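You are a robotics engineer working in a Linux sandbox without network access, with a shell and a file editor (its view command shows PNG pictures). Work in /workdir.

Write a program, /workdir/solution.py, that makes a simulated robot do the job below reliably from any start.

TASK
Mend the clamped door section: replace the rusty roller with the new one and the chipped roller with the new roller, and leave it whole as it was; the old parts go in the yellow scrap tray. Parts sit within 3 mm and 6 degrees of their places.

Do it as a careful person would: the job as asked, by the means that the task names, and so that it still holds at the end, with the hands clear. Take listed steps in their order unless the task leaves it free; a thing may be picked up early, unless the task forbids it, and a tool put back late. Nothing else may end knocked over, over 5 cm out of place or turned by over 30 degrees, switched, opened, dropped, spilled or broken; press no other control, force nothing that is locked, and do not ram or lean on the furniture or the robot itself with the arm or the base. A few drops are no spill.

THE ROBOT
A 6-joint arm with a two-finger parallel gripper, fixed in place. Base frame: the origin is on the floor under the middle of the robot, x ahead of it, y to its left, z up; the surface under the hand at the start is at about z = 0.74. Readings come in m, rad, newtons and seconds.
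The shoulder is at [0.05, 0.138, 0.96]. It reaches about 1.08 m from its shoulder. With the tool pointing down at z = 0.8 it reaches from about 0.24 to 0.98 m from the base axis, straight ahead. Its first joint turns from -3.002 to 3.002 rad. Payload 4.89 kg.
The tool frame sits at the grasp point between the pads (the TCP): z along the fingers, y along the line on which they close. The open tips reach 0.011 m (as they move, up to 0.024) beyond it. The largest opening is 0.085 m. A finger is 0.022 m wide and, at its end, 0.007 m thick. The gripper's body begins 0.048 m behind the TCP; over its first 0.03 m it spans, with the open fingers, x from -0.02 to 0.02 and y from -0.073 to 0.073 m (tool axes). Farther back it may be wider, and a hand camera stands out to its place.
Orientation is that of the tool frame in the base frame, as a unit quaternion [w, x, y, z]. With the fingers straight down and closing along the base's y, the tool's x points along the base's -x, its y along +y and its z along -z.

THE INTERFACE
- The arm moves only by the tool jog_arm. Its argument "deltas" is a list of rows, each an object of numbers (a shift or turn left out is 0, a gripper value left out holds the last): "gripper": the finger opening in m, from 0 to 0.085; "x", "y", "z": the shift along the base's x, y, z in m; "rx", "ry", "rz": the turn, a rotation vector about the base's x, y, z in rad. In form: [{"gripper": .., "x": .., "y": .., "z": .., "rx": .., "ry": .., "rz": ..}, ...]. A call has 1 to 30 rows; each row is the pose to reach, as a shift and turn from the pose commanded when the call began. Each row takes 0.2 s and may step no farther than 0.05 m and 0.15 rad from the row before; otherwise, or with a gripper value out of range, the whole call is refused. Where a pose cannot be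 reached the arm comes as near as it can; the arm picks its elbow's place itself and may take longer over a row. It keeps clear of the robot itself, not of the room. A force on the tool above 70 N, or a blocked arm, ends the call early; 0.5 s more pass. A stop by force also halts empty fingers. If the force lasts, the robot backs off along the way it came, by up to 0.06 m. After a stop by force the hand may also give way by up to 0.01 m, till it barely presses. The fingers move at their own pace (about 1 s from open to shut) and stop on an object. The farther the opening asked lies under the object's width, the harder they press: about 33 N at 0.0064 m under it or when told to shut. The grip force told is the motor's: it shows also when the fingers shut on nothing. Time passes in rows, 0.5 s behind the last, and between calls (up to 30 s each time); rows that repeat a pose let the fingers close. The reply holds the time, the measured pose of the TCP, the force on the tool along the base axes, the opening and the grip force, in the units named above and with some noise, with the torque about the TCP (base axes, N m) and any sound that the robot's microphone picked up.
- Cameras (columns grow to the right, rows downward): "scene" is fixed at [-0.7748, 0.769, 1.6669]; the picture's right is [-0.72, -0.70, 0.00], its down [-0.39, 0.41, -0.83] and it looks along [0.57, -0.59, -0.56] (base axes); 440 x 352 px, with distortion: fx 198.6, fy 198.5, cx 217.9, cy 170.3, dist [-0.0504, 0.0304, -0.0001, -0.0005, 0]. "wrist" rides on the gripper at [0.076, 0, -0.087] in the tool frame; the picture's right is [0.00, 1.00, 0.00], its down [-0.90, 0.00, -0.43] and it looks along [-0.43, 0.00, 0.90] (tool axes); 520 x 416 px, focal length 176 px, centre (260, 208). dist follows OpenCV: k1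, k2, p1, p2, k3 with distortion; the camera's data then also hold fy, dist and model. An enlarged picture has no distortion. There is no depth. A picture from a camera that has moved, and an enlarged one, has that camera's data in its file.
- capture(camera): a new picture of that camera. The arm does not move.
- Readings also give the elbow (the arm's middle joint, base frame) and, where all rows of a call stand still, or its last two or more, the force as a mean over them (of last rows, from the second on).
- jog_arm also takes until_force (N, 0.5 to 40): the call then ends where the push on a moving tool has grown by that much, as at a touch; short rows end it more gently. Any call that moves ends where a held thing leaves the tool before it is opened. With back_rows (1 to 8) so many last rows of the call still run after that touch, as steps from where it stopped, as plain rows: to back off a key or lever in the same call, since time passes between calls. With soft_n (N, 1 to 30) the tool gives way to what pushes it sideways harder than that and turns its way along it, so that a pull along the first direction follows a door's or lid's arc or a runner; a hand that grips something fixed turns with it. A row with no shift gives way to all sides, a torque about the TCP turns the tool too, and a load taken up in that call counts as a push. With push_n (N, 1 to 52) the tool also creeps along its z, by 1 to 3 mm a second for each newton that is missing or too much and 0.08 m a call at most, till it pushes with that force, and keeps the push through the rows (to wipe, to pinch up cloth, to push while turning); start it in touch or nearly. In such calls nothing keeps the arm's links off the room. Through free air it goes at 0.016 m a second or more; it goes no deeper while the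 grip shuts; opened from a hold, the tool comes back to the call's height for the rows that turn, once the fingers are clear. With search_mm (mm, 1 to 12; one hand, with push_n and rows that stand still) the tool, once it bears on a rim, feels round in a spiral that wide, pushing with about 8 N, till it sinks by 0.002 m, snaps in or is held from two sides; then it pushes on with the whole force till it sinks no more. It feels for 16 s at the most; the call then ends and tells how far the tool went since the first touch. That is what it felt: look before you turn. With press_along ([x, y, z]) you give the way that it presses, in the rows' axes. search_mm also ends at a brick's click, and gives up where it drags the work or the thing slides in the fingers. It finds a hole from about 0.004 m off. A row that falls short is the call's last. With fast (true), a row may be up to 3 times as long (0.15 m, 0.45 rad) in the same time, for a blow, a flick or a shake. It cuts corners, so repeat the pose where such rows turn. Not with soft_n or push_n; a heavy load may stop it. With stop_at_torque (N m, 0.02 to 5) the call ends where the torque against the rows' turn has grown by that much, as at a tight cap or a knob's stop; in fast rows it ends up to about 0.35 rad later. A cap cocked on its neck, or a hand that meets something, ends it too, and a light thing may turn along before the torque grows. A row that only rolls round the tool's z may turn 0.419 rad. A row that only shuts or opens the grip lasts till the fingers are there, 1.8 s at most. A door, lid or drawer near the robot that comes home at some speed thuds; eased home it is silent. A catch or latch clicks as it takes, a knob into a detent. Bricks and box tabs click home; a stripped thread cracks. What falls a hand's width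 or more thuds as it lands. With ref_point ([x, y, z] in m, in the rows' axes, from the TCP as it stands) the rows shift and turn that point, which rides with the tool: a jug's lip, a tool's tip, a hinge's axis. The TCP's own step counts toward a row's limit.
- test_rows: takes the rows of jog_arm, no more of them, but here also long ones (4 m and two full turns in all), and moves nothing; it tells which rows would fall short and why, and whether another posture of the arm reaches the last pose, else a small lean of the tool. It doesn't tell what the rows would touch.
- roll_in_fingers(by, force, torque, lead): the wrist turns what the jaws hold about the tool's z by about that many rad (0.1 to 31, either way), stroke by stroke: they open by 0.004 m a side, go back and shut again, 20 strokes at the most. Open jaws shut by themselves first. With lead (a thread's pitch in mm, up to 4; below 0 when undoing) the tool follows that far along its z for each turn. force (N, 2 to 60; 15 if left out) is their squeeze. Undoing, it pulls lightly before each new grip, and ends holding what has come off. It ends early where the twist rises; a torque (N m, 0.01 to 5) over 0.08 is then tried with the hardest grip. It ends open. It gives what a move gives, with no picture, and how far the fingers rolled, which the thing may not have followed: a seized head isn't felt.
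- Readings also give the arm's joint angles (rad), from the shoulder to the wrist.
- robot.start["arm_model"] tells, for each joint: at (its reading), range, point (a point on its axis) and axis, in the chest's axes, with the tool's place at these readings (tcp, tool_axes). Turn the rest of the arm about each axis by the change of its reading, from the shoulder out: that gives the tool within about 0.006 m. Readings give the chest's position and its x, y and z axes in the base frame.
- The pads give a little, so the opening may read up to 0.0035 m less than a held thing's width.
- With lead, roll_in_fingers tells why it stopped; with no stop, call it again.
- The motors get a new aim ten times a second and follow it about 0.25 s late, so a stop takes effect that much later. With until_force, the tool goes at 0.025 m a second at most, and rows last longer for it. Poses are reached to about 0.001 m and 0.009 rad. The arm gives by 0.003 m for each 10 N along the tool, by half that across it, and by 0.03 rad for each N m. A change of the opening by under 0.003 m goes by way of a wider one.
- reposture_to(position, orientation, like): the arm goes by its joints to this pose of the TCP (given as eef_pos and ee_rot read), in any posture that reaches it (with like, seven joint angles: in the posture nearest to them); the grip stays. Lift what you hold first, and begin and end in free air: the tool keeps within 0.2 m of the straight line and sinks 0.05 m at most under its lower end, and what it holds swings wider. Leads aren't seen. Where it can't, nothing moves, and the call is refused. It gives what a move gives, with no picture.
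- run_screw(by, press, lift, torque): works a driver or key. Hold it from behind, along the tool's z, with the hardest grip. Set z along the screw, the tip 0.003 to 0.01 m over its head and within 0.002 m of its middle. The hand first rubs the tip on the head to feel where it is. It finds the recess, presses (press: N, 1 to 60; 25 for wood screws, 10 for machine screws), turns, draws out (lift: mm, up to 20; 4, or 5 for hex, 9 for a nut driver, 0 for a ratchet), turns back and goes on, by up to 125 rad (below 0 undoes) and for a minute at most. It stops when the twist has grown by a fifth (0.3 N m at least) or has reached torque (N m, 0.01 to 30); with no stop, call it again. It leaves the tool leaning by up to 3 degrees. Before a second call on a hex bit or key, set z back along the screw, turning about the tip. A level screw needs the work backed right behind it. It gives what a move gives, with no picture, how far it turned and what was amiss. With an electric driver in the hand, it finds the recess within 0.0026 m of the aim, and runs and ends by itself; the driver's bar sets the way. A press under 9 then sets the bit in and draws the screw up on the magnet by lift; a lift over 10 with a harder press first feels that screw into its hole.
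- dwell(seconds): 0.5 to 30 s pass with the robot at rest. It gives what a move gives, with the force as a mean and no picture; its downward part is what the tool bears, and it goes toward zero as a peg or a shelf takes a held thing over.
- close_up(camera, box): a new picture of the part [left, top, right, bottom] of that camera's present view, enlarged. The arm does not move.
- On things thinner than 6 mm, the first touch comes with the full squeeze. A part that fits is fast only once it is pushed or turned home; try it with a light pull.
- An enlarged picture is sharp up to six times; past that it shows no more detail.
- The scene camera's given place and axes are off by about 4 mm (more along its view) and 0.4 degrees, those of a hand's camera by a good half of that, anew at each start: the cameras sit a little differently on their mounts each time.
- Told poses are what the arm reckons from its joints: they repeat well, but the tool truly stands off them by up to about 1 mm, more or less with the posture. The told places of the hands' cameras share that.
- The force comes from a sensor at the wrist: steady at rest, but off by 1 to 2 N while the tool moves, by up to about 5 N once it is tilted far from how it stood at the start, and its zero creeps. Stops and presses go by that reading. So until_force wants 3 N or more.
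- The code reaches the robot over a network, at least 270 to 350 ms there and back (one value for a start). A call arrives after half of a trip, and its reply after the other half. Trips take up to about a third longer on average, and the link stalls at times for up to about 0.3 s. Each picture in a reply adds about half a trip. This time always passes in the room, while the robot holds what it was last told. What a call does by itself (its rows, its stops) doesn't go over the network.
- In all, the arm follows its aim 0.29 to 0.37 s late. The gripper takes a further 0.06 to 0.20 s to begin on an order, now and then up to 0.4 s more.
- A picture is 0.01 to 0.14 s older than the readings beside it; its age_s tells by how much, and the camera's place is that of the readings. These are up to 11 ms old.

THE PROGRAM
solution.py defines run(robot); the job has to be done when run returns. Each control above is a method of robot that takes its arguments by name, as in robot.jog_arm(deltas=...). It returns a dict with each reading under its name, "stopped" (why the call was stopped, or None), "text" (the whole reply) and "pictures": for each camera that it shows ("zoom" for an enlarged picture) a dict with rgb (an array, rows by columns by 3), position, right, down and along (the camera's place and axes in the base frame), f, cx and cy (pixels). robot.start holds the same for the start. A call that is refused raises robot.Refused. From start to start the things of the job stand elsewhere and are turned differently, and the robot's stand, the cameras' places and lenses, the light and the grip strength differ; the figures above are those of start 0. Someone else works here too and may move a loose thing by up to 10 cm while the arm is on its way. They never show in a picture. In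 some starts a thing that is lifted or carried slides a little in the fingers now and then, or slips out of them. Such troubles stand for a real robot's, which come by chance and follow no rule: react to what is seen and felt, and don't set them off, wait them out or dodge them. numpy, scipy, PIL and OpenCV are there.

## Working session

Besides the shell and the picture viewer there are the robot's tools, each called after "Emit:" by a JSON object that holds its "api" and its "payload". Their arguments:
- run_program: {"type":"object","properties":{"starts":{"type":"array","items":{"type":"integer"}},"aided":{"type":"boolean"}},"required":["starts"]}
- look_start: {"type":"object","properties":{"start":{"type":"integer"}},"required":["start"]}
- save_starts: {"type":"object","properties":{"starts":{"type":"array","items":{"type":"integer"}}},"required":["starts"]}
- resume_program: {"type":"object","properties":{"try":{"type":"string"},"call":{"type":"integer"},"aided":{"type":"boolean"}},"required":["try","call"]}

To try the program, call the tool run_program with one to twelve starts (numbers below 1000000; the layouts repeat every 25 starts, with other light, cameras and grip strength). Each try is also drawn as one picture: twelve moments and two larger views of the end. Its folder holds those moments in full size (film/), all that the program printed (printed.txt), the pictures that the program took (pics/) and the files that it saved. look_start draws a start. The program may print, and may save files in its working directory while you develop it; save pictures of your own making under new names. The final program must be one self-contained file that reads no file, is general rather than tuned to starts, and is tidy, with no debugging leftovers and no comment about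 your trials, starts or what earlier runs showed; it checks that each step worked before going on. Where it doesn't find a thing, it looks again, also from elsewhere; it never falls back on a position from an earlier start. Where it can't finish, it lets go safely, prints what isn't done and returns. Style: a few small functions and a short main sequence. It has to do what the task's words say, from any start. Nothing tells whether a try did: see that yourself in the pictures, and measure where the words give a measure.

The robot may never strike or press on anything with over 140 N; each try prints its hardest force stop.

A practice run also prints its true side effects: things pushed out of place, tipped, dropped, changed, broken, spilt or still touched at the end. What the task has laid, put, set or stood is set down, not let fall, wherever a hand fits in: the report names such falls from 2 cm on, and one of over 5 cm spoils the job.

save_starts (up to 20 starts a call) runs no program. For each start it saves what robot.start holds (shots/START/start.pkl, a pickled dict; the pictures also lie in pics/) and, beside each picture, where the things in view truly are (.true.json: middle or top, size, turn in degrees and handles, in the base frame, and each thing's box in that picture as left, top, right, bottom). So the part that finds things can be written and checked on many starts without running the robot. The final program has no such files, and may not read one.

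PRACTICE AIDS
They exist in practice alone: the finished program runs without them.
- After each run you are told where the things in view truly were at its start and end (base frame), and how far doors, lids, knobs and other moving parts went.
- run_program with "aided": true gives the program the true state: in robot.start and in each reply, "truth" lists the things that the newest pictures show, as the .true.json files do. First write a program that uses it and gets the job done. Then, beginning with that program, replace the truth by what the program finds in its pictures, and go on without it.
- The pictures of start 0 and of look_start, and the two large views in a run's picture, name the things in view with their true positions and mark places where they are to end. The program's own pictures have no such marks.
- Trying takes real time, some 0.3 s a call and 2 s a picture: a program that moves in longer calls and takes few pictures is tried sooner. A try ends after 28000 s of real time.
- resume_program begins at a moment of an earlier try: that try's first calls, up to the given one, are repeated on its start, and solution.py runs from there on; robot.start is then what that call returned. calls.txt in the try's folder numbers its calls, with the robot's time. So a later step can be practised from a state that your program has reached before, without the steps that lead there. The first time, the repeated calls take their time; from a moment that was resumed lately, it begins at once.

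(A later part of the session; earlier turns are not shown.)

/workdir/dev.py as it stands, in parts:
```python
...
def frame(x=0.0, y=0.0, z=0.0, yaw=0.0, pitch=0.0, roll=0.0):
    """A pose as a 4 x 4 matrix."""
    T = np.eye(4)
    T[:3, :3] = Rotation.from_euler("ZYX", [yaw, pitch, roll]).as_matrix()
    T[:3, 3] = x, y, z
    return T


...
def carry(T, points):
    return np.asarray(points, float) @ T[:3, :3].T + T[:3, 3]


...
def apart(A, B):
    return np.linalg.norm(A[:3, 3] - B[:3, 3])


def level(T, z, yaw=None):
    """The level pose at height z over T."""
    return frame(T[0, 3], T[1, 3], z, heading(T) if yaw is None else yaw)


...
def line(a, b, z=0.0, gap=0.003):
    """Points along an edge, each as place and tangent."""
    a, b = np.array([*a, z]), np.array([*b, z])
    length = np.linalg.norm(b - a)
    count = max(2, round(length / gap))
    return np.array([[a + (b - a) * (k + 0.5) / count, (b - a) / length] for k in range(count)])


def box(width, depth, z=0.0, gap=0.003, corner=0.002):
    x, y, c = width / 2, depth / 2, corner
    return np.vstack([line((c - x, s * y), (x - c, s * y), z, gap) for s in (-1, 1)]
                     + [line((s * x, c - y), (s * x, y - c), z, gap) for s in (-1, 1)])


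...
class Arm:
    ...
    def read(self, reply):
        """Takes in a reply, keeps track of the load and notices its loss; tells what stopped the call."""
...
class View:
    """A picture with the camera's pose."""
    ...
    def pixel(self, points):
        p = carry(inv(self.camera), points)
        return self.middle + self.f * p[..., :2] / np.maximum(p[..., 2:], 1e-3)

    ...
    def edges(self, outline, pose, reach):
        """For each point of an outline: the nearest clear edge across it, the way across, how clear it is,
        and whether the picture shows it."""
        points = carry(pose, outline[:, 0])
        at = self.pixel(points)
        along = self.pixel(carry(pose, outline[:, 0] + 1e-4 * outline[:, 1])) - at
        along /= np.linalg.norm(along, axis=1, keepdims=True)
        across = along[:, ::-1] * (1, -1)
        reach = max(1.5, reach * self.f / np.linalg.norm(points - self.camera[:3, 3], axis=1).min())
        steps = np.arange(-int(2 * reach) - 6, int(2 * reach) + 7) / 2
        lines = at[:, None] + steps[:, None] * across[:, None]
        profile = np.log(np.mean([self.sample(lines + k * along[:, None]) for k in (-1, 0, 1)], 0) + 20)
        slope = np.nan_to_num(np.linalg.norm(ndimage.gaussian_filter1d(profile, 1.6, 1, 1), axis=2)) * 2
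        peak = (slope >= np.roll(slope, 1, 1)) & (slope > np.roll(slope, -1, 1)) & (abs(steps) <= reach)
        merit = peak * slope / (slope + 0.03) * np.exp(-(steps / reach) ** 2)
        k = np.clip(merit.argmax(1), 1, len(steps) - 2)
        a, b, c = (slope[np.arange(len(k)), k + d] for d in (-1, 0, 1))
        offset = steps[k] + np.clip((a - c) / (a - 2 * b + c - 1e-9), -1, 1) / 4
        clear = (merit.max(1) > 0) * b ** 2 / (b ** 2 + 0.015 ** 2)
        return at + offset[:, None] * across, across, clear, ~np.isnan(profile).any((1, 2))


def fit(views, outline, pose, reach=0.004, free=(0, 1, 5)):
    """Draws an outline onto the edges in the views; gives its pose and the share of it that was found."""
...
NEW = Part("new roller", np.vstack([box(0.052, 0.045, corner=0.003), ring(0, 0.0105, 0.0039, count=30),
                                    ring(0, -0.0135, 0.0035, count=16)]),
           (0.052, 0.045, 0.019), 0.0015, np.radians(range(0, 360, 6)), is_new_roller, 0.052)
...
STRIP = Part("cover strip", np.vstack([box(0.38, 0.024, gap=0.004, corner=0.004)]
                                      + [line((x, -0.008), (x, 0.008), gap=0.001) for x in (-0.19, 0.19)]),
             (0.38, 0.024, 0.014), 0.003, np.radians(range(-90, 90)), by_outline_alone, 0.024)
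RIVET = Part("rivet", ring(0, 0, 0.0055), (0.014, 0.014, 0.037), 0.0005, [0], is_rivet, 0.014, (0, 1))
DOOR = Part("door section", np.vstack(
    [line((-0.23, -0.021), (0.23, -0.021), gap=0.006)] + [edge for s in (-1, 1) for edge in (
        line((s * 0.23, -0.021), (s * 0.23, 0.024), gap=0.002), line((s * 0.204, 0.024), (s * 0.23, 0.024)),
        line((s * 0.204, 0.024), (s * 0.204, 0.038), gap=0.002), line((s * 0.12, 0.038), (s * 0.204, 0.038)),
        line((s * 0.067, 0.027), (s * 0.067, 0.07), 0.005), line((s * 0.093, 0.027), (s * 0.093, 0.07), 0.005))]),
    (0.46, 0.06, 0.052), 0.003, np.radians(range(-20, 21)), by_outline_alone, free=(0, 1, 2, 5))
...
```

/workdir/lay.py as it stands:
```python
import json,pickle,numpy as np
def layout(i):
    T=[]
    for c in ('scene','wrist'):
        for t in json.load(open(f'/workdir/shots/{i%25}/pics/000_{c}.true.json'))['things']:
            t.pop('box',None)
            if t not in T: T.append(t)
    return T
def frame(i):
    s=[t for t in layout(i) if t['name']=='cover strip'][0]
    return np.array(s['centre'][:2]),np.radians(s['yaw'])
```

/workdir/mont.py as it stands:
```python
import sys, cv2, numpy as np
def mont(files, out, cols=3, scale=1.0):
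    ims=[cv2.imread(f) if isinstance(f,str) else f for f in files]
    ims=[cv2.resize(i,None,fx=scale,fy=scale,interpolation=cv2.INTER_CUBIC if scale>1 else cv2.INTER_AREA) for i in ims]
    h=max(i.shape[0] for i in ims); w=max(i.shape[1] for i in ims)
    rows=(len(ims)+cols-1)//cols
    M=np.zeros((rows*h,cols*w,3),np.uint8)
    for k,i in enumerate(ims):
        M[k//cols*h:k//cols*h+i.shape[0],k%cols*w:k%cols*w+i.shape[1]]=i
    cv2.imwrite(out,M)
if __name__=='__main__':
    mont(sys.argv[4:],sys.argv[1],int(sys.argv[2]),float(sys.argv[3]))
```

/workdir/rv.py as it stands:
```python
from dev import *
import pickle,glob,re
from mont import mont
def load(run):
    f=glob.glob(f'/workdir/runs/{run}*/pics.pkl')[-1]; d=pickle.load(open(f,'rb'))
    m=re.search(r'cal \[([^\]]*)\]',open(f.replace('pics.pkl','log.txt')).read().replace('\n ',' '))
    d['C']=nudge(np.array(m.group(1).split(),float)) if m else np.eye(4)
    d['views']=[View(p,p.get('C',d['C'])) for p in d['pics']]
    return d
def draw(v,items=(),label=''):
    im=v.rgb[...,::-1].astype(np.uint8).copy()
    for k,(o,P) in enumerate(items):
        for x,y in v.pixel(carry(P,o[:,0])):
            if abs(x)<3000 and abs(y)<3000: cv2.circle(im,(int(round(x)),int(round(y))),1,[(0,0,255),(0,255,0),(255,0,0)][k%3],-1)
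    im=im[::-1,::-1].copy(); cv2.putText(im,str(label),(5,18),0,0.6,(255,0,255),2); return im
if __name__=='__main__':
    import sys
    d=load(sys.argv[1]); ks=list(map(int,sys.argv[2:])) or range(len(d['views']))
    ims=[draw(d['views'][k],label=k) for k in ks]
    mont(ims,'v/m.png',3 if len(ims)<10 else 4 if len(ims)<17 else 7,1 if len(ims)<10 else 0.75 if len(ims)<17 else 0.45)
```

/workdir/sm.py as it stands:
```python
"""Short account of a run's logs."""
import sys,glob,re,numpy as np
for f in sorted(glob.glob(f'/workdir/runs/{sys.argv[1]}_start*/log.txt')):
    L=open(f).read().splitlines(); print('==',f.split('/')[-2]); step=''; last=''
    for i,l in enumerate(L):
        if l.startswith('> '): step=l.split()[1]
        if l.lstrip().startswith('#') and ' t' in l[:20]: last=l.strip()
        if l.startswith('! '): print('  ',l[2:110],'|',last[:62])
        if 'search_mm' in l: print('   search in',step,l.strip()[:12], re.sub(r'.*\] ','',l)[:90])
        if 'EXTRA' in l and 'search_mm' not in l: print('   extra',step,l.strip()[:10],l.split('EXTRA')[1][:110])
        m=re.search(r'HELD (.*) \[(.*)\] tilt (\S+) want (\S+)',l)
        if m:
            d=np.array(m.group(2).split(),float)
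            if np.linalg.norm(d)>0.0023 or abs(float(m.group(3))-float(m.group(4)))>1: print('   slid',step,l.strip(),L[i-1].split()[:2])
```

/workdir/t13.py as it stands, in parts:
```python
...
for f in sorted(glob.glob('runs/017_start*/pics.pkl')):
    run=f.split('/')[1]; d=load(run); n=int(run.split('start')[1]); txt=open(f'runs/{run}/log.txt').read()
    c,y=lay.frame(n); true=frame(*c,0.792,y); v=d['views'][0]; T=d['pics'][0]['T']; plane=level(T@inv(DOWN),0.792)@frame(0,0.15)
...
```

```bash
cd /workdir && python3 sm.py 019 | cut -c1-190 | awk '{k=substr($0,1,40); if(k==p){n++; if(n<2)print} else {n=0; print}; p=k}' | head -70; grep -h "door moved" runs/019_start*/log.txt; grep -h -A8 "> measure door" runs/019_start1{28,30}/log.txt | grep -E "pic|fit" | cut -c1-120
```

```text
== 019_start128
   slid park_strip HELD cover strip [-0.0061  0.0001  0.0005] tilt 0 want 0 ['#33', 'pic11']
   slid park_rivet HELD push rivet [-0.0051 -0.0003  0.0006] tilt 4 want 0 ['#47', 'pic13']
   search in park_rivet #49 t110 jog (-0.3073 -0.0608 0.7933 y0.4) lean0 F(0.3 1.0 0.4) w0.0137 stopped in row 3: it sank and b
   slid scrap_roller HELD rusty roller [-0.0053  0.0002 -0.0011] tilt 2 want 0 ['#64', 'pic16']
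   slid scrap_roller HELD rusty roller [-0.0044 -0.0002 -0.0011] tilt 3 want 0 ['#68', 'pic17']
   search in insert_roller #110 t230 jo (-0.1698 -0.0327 0.7921 y-0.1) lean1 F(0.4 0.1 -1.2) w0.0521 stopped in row 3: it sank and
   insert_roller Miss('the new roller did not go into its pocket') | #111 t231 jog 3 (-0.1646 -0.0735 0.7919 y-0.4) lean0 F(1.1 0.9
   search in insert_roller #138 t280 jo (-0.1697 -0.0327 0.7920 y-0.3) lean1 F(0.2 0.5 -1.3) w0.0521 stopped in row 3: it sank and
   insert_roller Miss('the new roller did not go into its pocket') | #139 t281 jog 3 (-0.1654 -0.0739 0.7926 y0.3) lean0 F(-0.5 0.6
   search in insert_roller #166 t331 jo (-0.1699 -0.0334 0.7927 y0.1) lean1 F(0.5 -0.2 -0.6) w0.0521 stopped in row 3: it sank and
   insert_roller Miss('the new roller did not go into its pocket') | #167 t332 jog 3 (-0.1650 -0.0746 0.7922 y-0.0) lean0 F(0.4 0.4
   search in insert_roller #194 t382 jo (-0.1697 -0.0328 0.7923 y-0.0) lean1 F(-0.5 -0.4 -0.6) w0.0521 stopped in row 3: it sank a
   insert_roller Miss('the new roller did not go into its pocket') | #195 t384 jog 3 (-0.1650 -0.0736 0.7922 y0.1) lean0 F(0.6 0.4 
   search in insert_roller #222 t435 jo (-0.1699 -0.0328 0.7925 y-0.3) lean1 F(0.1 0.0 -1.6) w0.0521 stopped in row 3: it sank and
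   insert_roller Miss('the new roller did not go into its pocket') | #223 t436 jog 3 (-0.1644 -0.0740 0.7927 y-0.0) lean0 F(0.8 0.6
   search in insert_roller #250 t486 jo (-0.1698 -0.0329 0.7921 y-0.1) lean1 F(-0.2 -1.2 -0.9) w0.0521 stopped in row 3: it sank a
   insert_roller Miss('the new roller did not go into its pocket') | #251 t487 jog 3 (-0.1653 -0.0739 0.7926 y-0.3) lean0 F(0.1 0.8
== 019_start129
== 019_start130
   slid park_strip HELD cover strip [-0.0055  0.0009  0.0004] tilt 0 want 0 ['#29', 'pic9']
   park_rivet Miss('the rivet is not where it was') | #34 t75 jog 2 (-0.1645 -0.0003 0.8534 y-0.0) lean0 F(-0.0 -0.1
   park_rivet Miss('the rivet is not where it was') | #38 t81 jog 2 (-0.1650 0.0008 0.8537 y-0.0) lean0 F(-0.1 0.2 -
   slid park_rivet HELD push rivet [-0.0052  0.0008  0.0003] tilt 5 want 0 ['#63', 'pic16']
   search in park_rivet #65 t136 jog (-0.3088 -0.0585 0.7942 y-0.0) lean0 F(0.2 0.2 0.2) w0.0141 stopped in row 3: it sank and 
   slid scrap_roller HELD rusty roller [-0.0055  0.0006 -0.0004] tilt 1 want 0 ['#80', 'pic19']
   slid scrap_roller HELD rusty roller [-0.0047  0.0009  0.0003] tilt 1 want 0 ['#84', 'pic20']
   search in insert_roller #126 t267 jo (-0.1701 -0.0329 0.7920 y-0.5) lean1 F(-0.2 -0.8 -0.9) w0.0521 stopped in row 3: it sank a
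   insert_roller Miss('the new roller did not go into its pocket') | #127 t269 jog 3 (-0.1650 -0.0733 0.7935 y-0.0) lean0 F(-0.1 0.
   search in insert_roller #154 t320 jo (-0.1702 -0.0335 0.7919 y-0.3) lean0 F(0.4 -0.6 -1.1) w0.0521 stopped in row 3: it sank an
   insert_roller Miss('the new roller did not go into its pocket') | #155 t321 jog 3 (-0.1650 -0.0739 0.7920 y-0.3) lean0 F(0.4 0.5
   search in insert_roller #182 t373 jo (-0.1704 -0.0333 0.7925 y-0.1) lean1 F(0.6 -0.3 -1.9) w0.0521 stopped in row 3: it sank an
   insert_roller Miss('the new roller did not go into its pocket') | #183 t375 jog 3 (-0.1655 -0.0744 0.7933 y-0.0) lean0 F(0.3 0.7
   search in insert_roller #210 t427 jo (-0.1705 -0.0331 0.7917 y-0.0) lean1 F(0.6 -0.7 -0.7) w0.0521 stopped in row 3: it sank an
   insert_roller Miss('the new roller did not go into its pocket') | #211 t429 jog 3 (-0.1651 -0.0737 0.7918 y-0.1) lean0 F(0.6 -0.
   search in insert_roller #238 t481 jo (-0.1704 -0.0336 0.7919 y-0.0) lean1 F(0.5 -0.6 -0.7) w0.0521 stopped in row 3: it sank an
   insert_roller Miss('the new roller did not go into its pocket') | #239 t483 jog 3 (-0.1650 -0.0740 0.7925 y0.5) lean0 F(0.5 0.5 
   search in insert_roller #266 t534 jo (-0.1704 -0.0333 0.7918 y-0.3) lean1 F(1.1 -1.2 0.1) w0.0521 stopped in row 3: it sank and
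   insert_roller Miss('the new roller did not go into its pocket') | #267 t536 jog 3 (-0.1647 -0.0742 0.7922 y-0.0) lean0 F(0.4 0.2
== 019_start131
== 019_start132
   slid scrap_roller HELD rusty roller [-0.0012 -0.0005 -0.0022] tilt 3 want 9 ['#58', 'pic13']
   slid scrap_roller HELD rusty roller [-0.0011 -0.0006 -0.0023] tilt 2 want 8 ['#62', 'pic14']
   refit_strip Miss('the cover strip did not snap home') | #225 t478 jog 20 until_force=12 (0.0004 0.0009 0.8245 y90.4) l
   extra let_go #258 t550   {'out of reach, approached as far as the arm can': 'row 4 (row 4: joint 3 at its end (1 is at the shoulder); 
   extra let_go #261 t555   {'out of reach, approached as far as the arm can': 'row 1 (row 1: joint 3 at its end (1 is at the shoulder); 
== 019_start133
   scrap_roller Miss('the scrap tray has moved') | #58 t126 jog 2 (0.3363 0.1181 0.8446 y11.2) lean32 F(0.1 -0.4 
   scrap_roller Miss('the scrap tray has moved') | #65 t136 jog 2 (0.3360 0.1171 0.8444 y10.6) lean32 F(-0.2 -0.4
== 019_start134
   insert_roller Miss('the new roller is not where it was') | #95 t202 jog 3 (-0.2580 -0.1665 0.7987 y-45.4) lean0 F(-0.3 0.
   refit_strip Miss('the cover strip sits askew') | #259 t540 jog 11 (-0.1807 0.0001 0.9054 y-0.1) lean0 F(-0.7 -0
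   slid refit_strip HELD cover strip [ 0.001  -0.0056  0.0005] tilt 0 want 0 ['#276', 'pic61']
   refit_strip Miss('the cover strip sits askew') | #282 t586 jog 11 (0.1801 -0.0005 0.9059 y0.1) lean0 F(-0.6 -0.
   refit_strip Miss('the ends of the cover strip are not where they should be') | #289 t598 jog 11 (0.1853 -0.0199 0.9061 y0.1) lean0 F(-0.8 -0.
   refit_strip Miss('the cover strip is not in the fingers') | #301 t622 jog 3 (0.0039 -0.0177 0.8178 y90.0) lean0 F(-1.1 -0.
   refit_strip Miss('the ends of the cover strip are not where they should be') | #309 t638 jog 10 (0.1841 -0.0193 0.9062 y-0.1) lean0 F(-1.0 -0
   refit_strip Miss('the ends of the cover strip are not where they should be') | #316 t651 jog 10 (0.1855 -0.0188 0.9060 y-0.1) lean0 F(-0.7 -0
== 019_start136
  door moved by (0.0003 -0.0004 0.7920 y-0.2)
  door moved by (-0.0009 0.0021 0.7920 y-0.1)
  door moved by (0.0004 -0.0012 0.7920 y-0.0)
  door moved by (0.0014 0.0004 0.7920 y-0.1)
  door moved by (0.0032 0.0024 0.7920 y0.4)
  door moved by (-0.0034 0.0017 0.7920 y0.1)
  door moved by (-0.0016 -0.0011 0.7920 y-0.0)
  door moved by (-0.0021 0.0002 0.7920 y-0.3)
    #20 pic8
    #22 pic9
    < fit [(0.0003 -0.0004 0.7920 y-0.2) 0.7914]
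    < fit [(0.0001 -0.0051 0.7920 y-0.1) 0.6213]
    < fit [(0.0008 0.0054 0.7920 y-0.0) 0.5426]
    #16 pic6
    #18 pic7
    < fit [(0.0004 -0.0012 0.7920 y-0.0) 0.7852]
    < fit [(0.0005 -0.0054 0.7920 y-0.0) 0.5612]
    < fit [(0.0005 0.0052 0.7920 y-0.1) 0.4412]
```

```bash
cd /workdir && grep -A22 "> refit_strip" runs/019_start134/log.txt | head -0; awk '/> refit_strip/{c++} c==1' runs/019_start134/log.txt | grep -vE "^ {6,}< fit" | tail -22 | cut -c1-150; awk '/> refit_strip/{c++} c==1' runs/019_start132/log.txt | tail -12 | cut -c1-170;  awk '/> refit_strip/{c++} c==2' runs/019_start132/log.txt | head -12 | cut -c1-170; cat > t11.py <<'E'
from rv import *
ims=[]
for run,ks in (('019_start128',(8,9)),('019_start130',(6,7))):
    d=load(run)
    for k in ks: ims.append(draw(d['views'][k],[(DOOR.outline,level(d['D'],0.792))],run))
d=load('019_start133'); txt=open('runs/019_start133/log.txt').read().split('! scrap')[0]; k=int(re.findall(r' pic(\d+)',txt)[-1])
x,y,z,a=map(float,re.findall(r'< locate scrap tray\((\S+) (\S+) (\S+) y(\S+)\)',txt)[-1]); P=d['D']@frame(x,y,z,np.radians(a))
ims.append(draw(d['views'][k],[(box(0.112,0.152),P),(box(0.17,0.21,-0.015),P)],'133'))
d=load('019_start134'); txt=open('runs/019_start134/log.txt').read().split('! refit_strip')[0]
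for k in list(map(int,re.findall(r' pic(\d+)',txt)))[-2:]: ims.append(draw(d['views'][k],[(STRIP.outline,level(d['D'],0.806))],'134'))
d=load('019_start132'); txt=open('runs/019_start132/log.txt').read().split('! refit_strip')[0]; k=int(re.findall(r' pic(\d+)',txt)[-1]); ims.append(draw(d['views'][k],label='132'))
d=load('019_start128'); ims.append(draw(d['views'][13],label='128'))
mont(ims,'v/m.png',3,1)
E
python3 t11.py
```

```text
      #247 t514 jog 13 until_force=6 (0.0000 -0.2344 0.7664 y90.1) lean0 F(-0.1 -0.6 -0.1) w0.0384  
      #248 t516 jog 3 (0.0000 -0.2344 0.7666 y90.1) lean0 F(-0.5 -0.9 0.5) w0.0239  
    #249 t519 jog 8 until_force=35 (-0.0003 -0.2342 0.7863 y90.1) lean0 F(-0.4 -0.5 -0.9) w0.0239  
  #250 t520 jog 3 (-0.0003 -0.2347 0.8520 y90.1) lean0 F(-0.4 -0.7 -0.9) w0.0239  
  #251 t523 jog 7 (0.0001 0.0004 0.8516 y90.1) lean0 F(0.0 -0.6 -1.2) w0.0239  
  #252 t524 jog 2 (0.0000 0.0002 0.8384 y90.1) lean0 F(-0.4 -0.5 -0.9) w0.0239  
  #253 pic55 cover s(0.0003 -0.0002 0.8190 y0.0)t0
  HELD cover strip [ 0.0003 -0.0004  0.0002] tilt 0 want 0
  #254 t529 jog 20 until_force=12 (0.0001 0.0004 0.8186 y89.8) lean0 F(-0.6 -0.5 1.0) w0.0239 stopped in row 20: the force on the tool changed heard: 
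  #255 t531 jog 3 (0.0001 0.0004 0.8186 y89.8) lean0 F(-0.5 -0.4 0.2) w0.0379  
  > measure cover strip(0.0000 0.0004 0.8060 y-0.2) (0.0000 0.0000 0.8060 y-0.0)
    #256 t533 jog 3 (0.0001 0.0002 0.8914 y89.8) lean0 F(-0.4 -0.4 -0.3) w0.0384  
    #257 t536 jog 14 (0.1806 0.0002 0.9057 y-0.2) lean0 F(-0.5 -0.6 0.1) w0.0384  
    #258 pic56
    #259 t540 jog 11 (-0.1807 0.0001 0.9054 y-0.1) lean0 F(-0.7 -0.0 0.2) w0.0384  
    #260 pic57
    < fit [(0.0003 0.0003 0.8060 y-0.3) 0.9506]
    < fit [(0.0002 -0.0046 0.8060 y-0.3) 0.9638]
    < fit [(0.0003 0.0057 0.8060 y-0.3) 0.7921]
  < measure [(0.0002 -0.0046 0.8060 y-0.3) [. .]]
! refit_strip Miss('the cover strip sits askew')
#261 t543 jog 3 (-0.1803 0.0004 0.9056 y-0.1) lean0 F(-0.5 -0.2 0.0) w0.0524  
      #217 t460 jog 3 (-0.0002 -0.2318 0.8014 y89.2) lean0 F(-0.2 -0.1 0.6) w0.0382  
      #218 t464 jog 13 until_force=6 (-0.0002 -0.2317 0.7662 y89.2) lean0 F(-0.1 -0.1 0.5) w0.0382  
      #219 t466 jog 3 (-0.0001 -0.2316 0.7663 y89.2) lean0 F(-0.2 0.1 0.5) w0.0242  
    #220 t468 jog 8 until_force=35 (-0.0002 -0.2316 0.7862 y89.2) lean0 F(-0.1 -0.1 -1.0) w0.0242  
  #221 t470 jog 3 (-0.0007 -0.2321 0.8522 y89.2) lean0 F(-0.2 -0.2 -0.6) w0.0242  
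  #222 t472 jog 7 (0.0003 -0.0006 0.8522 y89.7) lean0 F(-0.1 -0.4 -0.5) w0.0242  
  #223 t474 jog 2 (0.0002 0.0004 0.8379 y90.1) lean0 F(-0.1 -0.1 -0.3) w0.0242  
  #224 pic49 cover s(-0.0015 0.0009 0.8190 y1.1)t0
  HELD cover strip [-0.0013  0.0006  0.0004] tilt 0 want 0
  #225 t478 jog 20 until_force=12 (0.0004 0.0009 0.8245 y90.4) lean1 F(-0.5 -0.5 1.7) w0.0242 stopped in row 15: the force on the tool changed 
! refit_strip Miss('the cover strip did not snap home')
#226 t480 jog 2 (0.0007 0.0004 0.8513 y89.9) lean0 F(0.2 -0.1 -0.4) w0.0242  
> refit_strip
  > let_go
    > set_down (0.0000 -0.2300 0.7540 y-0.0)
      #227 t482 jog 7 (0.0004 -0.2304 0.8513 y89.9) lean0 F(0.2 0.1 -0.4) w0.0242  
      #228 t484 jog 3 (0.0008 -0.2294 0.7911 y89.9) lean0 F(-0.2 -0.1 -0.4) w0.0242  
      #229 pic50 cover s(-0.0013 -0.2296 0.7720 y0.1)t1
      HELD cover strip [-0.0015 -0.0001  0.0002] tilt 1 want 0
      #230 t489 jog 22 until_force=3 (0.0008 -0.2297 0.7666 y89.9) lean1 F(0.1 -0.3 1.2) w0.0242 stopped in row 19: the force on the tool changed 
      #231 t491 jog 3 (0.0008 -0.2296 0.7667 y90.0) lean0 F(0.1 -0.1 0.6) w0.0378  
      #232 t493 jog 4 (0.0004 -0.2304 0.8518 y90.0) lean0 F(-0.1 -0.3 -0.1) w0.0378  
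    #233 t495 jog 3 (0.0005 -0.2304 0.8517 y90.0) lean0 F(0.0 -0.1 0.0) w0.0519  
  > take_strip
```

View /workdir/v/m.png

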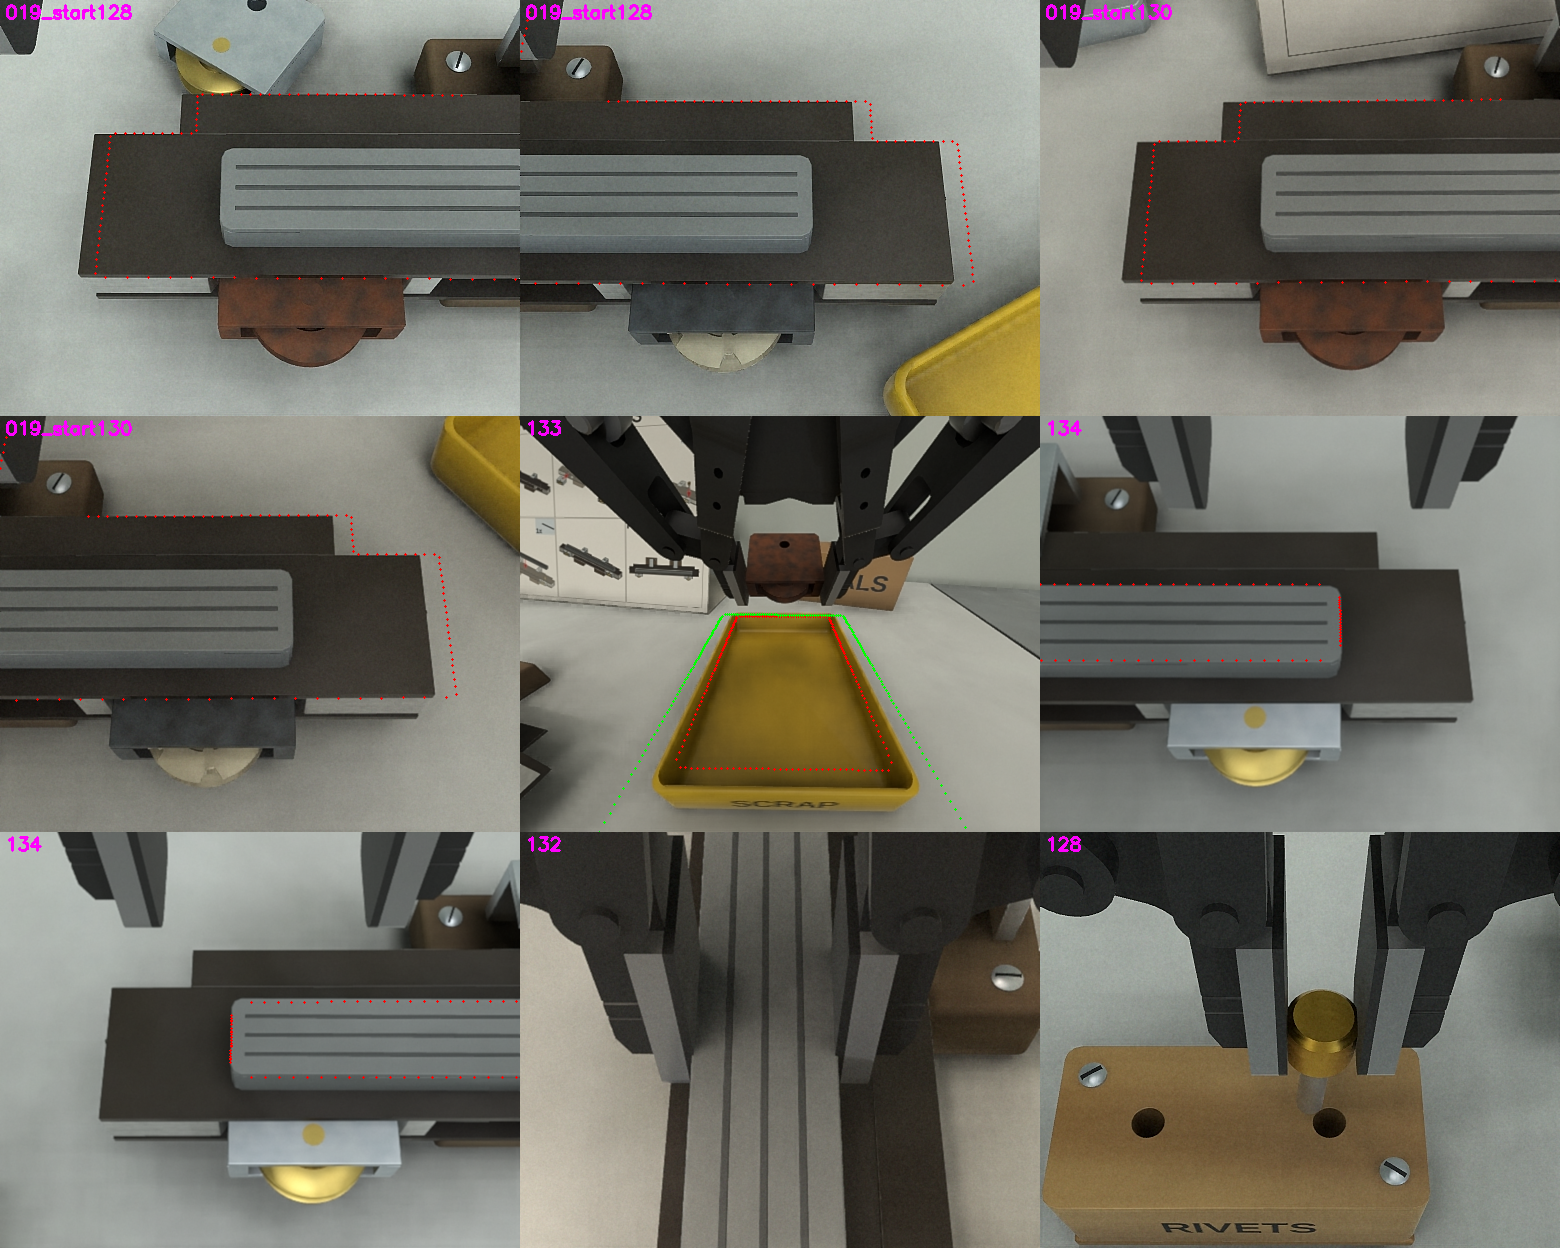

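```bash
cd /workdir && cat > t14.py <<'E'
import dev
from rv import *
import lay,inspect,sys
src=inspect.getsource(View.edges)
import textwrap
def variant(k,floor):
    s=textwrap.dedent(src).replace('0.015 ** 2',f'max({floor}, {k} * np.median(slope[slope > 0])) ** 2'); ns={}; exec(s,dev.__dict__,ns); View.edges=ns['edges']
S2=np.vstack([line((-0.186,y),(0.186,y),z,0.004) for y,z in ((0.012,0),(-0.012,0),(-0.012,-0.014))]+[line((x,-0.008),(x,0.008),gap=0.0006) for x in (-0.19,0.19)])
cases=[]
for f in sorted(glob.glob('runs/01[79]_start*/pics.pkl')):
    run=f.split('/')[1]; d=load(run); n=int(run.split('start')[1]); txt=open(f'runs/{run}/log.txt').read()
    c,y=lay.frame(n); true=frame(*c,0.792,y)
    for m in re.finditer(r'> measure (door|cover)(.*)',txt):
        ks=list(map(int,re.findall(r' pic(\d+)',txt[m.end():])))[:2]; vs=[d['views'][k] for k in ks]
        if m.group(1)=='door': cases.append(('door',run,vs,DOOR.outline,true))
        else:
            t=[t for k in ks for t in d['pics'][k]['truth'] if t['name']=='cover strip']
            if t: t=t[0]; cases.append(('strip%d'%(t['centre'][2]>0.78),run,vs,S2,frame(*t['centre'][:2],t['centre'][2]+0.007,np.radians(t['yaw']))))
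    for m in list(re.finditer(r'> take rivet',txt))[:4]:
        k=int(re.findall(r' pic(\d+)',txt[m.end():])[0]); t=[t for t in d['pics'][k]['truth'] if t['name']=='push rivet']
        if t: t=min(t,key=lambda t:np.linalg.norm(t['centre']-d['pics'][k]['T'][:3,3])); cases.append(('rivet',run,[d['views'][k]],RIVET.outline,frame(*t['centre'][:2],0.803 if t['centre'][2]>0.775 else 0.781,y)))
    for m in list(re.finditer(r'< locate new roller\((\S+) (\S+) (\S+) y(\S+)\)',txt))[:4]:
        k=int(re.findall(r' pic(\d+)',txt[:m.end()])[-1]); x,yy,z,a=map(float,m.groups()); cases.append(('roller',run,[d['views'][k]],NEW.outline,d['D']@frame(x,yy,z,np.radians(a))))
for k,floor in ((0,0.015),(2,0.01),(3,0.01)):
    variant(k,floor); R={}
    for kind,run,vs,O,P in cases:
        free=(0,1) if kind=='rivet' else (0,1,5)
        P0,s0=fit(vs,O,P,0.002,free); wrong=[]
        for dx,dy,da in ((0.006,0,0),(-0.006,0,0),(0,0.005,0),(0,-0.005,0),(0,0.0025,0.014),(0,-0.0025,0.014),(0,-0.0025,-0.014)):
            Q,s=fit(vs,O,P0@frame(dx,dy,0,da),0.003,free)
            if apart(Q,P0)>0.0015: wrong.append(s)
        R.setdefault(kind,[]).append((s0,max(wrong,default=0),apart(P0,P),run[-3:]))
    print('k',k)
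    for kind,r in R.items():
        a=np.array([x[:3] for x in r]); print('  %-7s n%d right min %.2f (%s) p10 %.2f | wrong max %.2f | least gap %.2f | err max %.4f'%(kind,len(a),a[:,0].min(),r[a[:,0].argmin()][3],np.percentile(a[:,0],10),a[:,1].max(),(a[:,0]-a[:,1]).min(),a[:,2].max()))
E
python3 t14.py
```

```text
k 0
  door    n18 right min 0.83 (128) p10 0.97 | wrong max 0.83 | least gap 0.03 | err max 0.0016
  strip0  n10 right min 0.82 (125) p10 0.88 | wrong max 0.85 | least gap 0.04 | err max 0.0018
  strip1  n15 right min 0.58 (134) p10 0.58 | wrong max 0.89 | least gap -0.10 | err max 0.0019
  rivet   n54 right min 0.37 (126) p10 0.68 | wrong max 0.94 | least gap -0.51 | err max 0.0017
  roller  n57 right min 0.84 (126) p10 0.98 | wrong max 0.74 | least gap 0.18 | err max 0.0001
k 2
  door    n18 right min 0.81 (128) p10 0.93 | wrong max 0.74 | least gap 0.11 | err max 0.0016
  strip0  n10 right min 0.71 (125) p10 0.80 | wrong max 0.78 | least gap -0.03 | err max 0.0017
  strip1  n15 right min 0.45 (134) p10 0.46 | wrong max 0.85 | least gap -0.14 | err max 0.0019
  rivet   n54 right min 0.32 (126) p10 0.62 | wrong max 0.88 | least gap -0.51 | err max 0.0016
  roller  n57 right min 0.69 (126) p10 0.87 | wrong max 0.62 | least gap 0.10 | err max 0.0002
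k 3
  door    n18 right min 0.79 (128) p10 0.89 | wrong max 0.69 | least gap 0.15 | err max 0.0016
  strip0  n10 right min 0.60 (125) p10 0.69 | wrong max 0.70 | least gap -0.06 | err max 0.0017
  strip1  n15 right min 0.41 (134) p10 0.41 | wrong max 0.80 | least gap -0.13 | err max 0.0019
  rivet   n54 right min 0.29 (126) p10 0.59 | wrong max 0.82 | least gap -0.52 | err max 0.0016
  roller  n57 right min 0.60 (126) p10 0.76 | wrong max 0.55 | least gap 0.09 | err max 0.0002
```

```bash
cd /workdir && python3 - <<'E'
exec(open('t14.py').read().split("for k,floor in")[0])
R=[]
for kind,run,vs,O,P in cases:
    free=(0,1) if kind=='rivet' else (0,1,5)
    P0,s0=fit(vs,O,P,0.002,free); R.append((kind,run,vs,O,P0,s0))
ims=[]
def show(r,v):
    kind,run,vs,O,P,s=r; im=v.rgb[...,::-1].astype(np.uint8).copy()
    at,ac,clear,shown=v.edges(O,P,0.0008); px=v.pixel(carry(P,O[:,0])); ok=(clear>0.5)&(abs(((px-at)*ac).sum(1))<1.5)
    for (x,y),o in zip(px,ok):
        if abs(x)<2000 and abs(y)<2000: cv2.circle(im,(int(round(x)),int(round(y))),1,(0,255,0) if o else (0,0,255),-1)
    im=im[::-1,::-1].copy(); cv2.putText(im,'%s %s %.2f'%(kind,run[-3:],s),(5,18),0,0.6,(255,0,255),2); ims.append(im)
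for kind,n in (('door',1),('strip0',2),('strip1',2),('rivet',4)):
    rs=sorted([r for r in R if r[0]==kind and not(kind=='strip1' and '134' in r[1])],key=lambda r:r[5]); print(kind,[(r[1][-3:],round(r[5],2)) for r in rs[:8]])
    for r in rs[:n]: show(r,r[2][0])
mont(ims,'v/m.png',3,1)
E
```

```text
door [('128', np.float64(0.83)), ('136', np.float64(0.96)), ('123', np.float64(0.97)), ('124', np.float64(0.97)), ('134', np.float64(0.98)), ('132', np.float64(0.98)), ('133', np.float64(0.98)), ('126', np.float64(0.98))]
strip0 [('125', np.float64(0.82)), ('124', np.float64(0.89)), ('120', np.float64(0.93)), ('134', np.float64(0.93)), ('131', np.float64(0.95)), ('136', np.float64(0.96)), ('121', np.float64(0.96)), ('132', np.float64(0.96))]
strip1 [('124', np.float64(0.84)), ('136', np.float64(0.96)), ('132', np.float64(0.97)), ('120', np.float64(0.99)), ('129', np.float64(0.99)), ('125', np.float64(1.0)), ('131', np.float64(1.0)), ('121', np.float64(1.0))]
rivet [('126', np.float64(0.37)), ('126', np.float64(0.4)), ('132', np.float64(0.49)), ('132', np.float64(0.55)), ('132', np.float64(0.66)), ('134', np.float64(0.67)), ('126', np.float64(0.7)), ('124', np.float64(0.72))]
```

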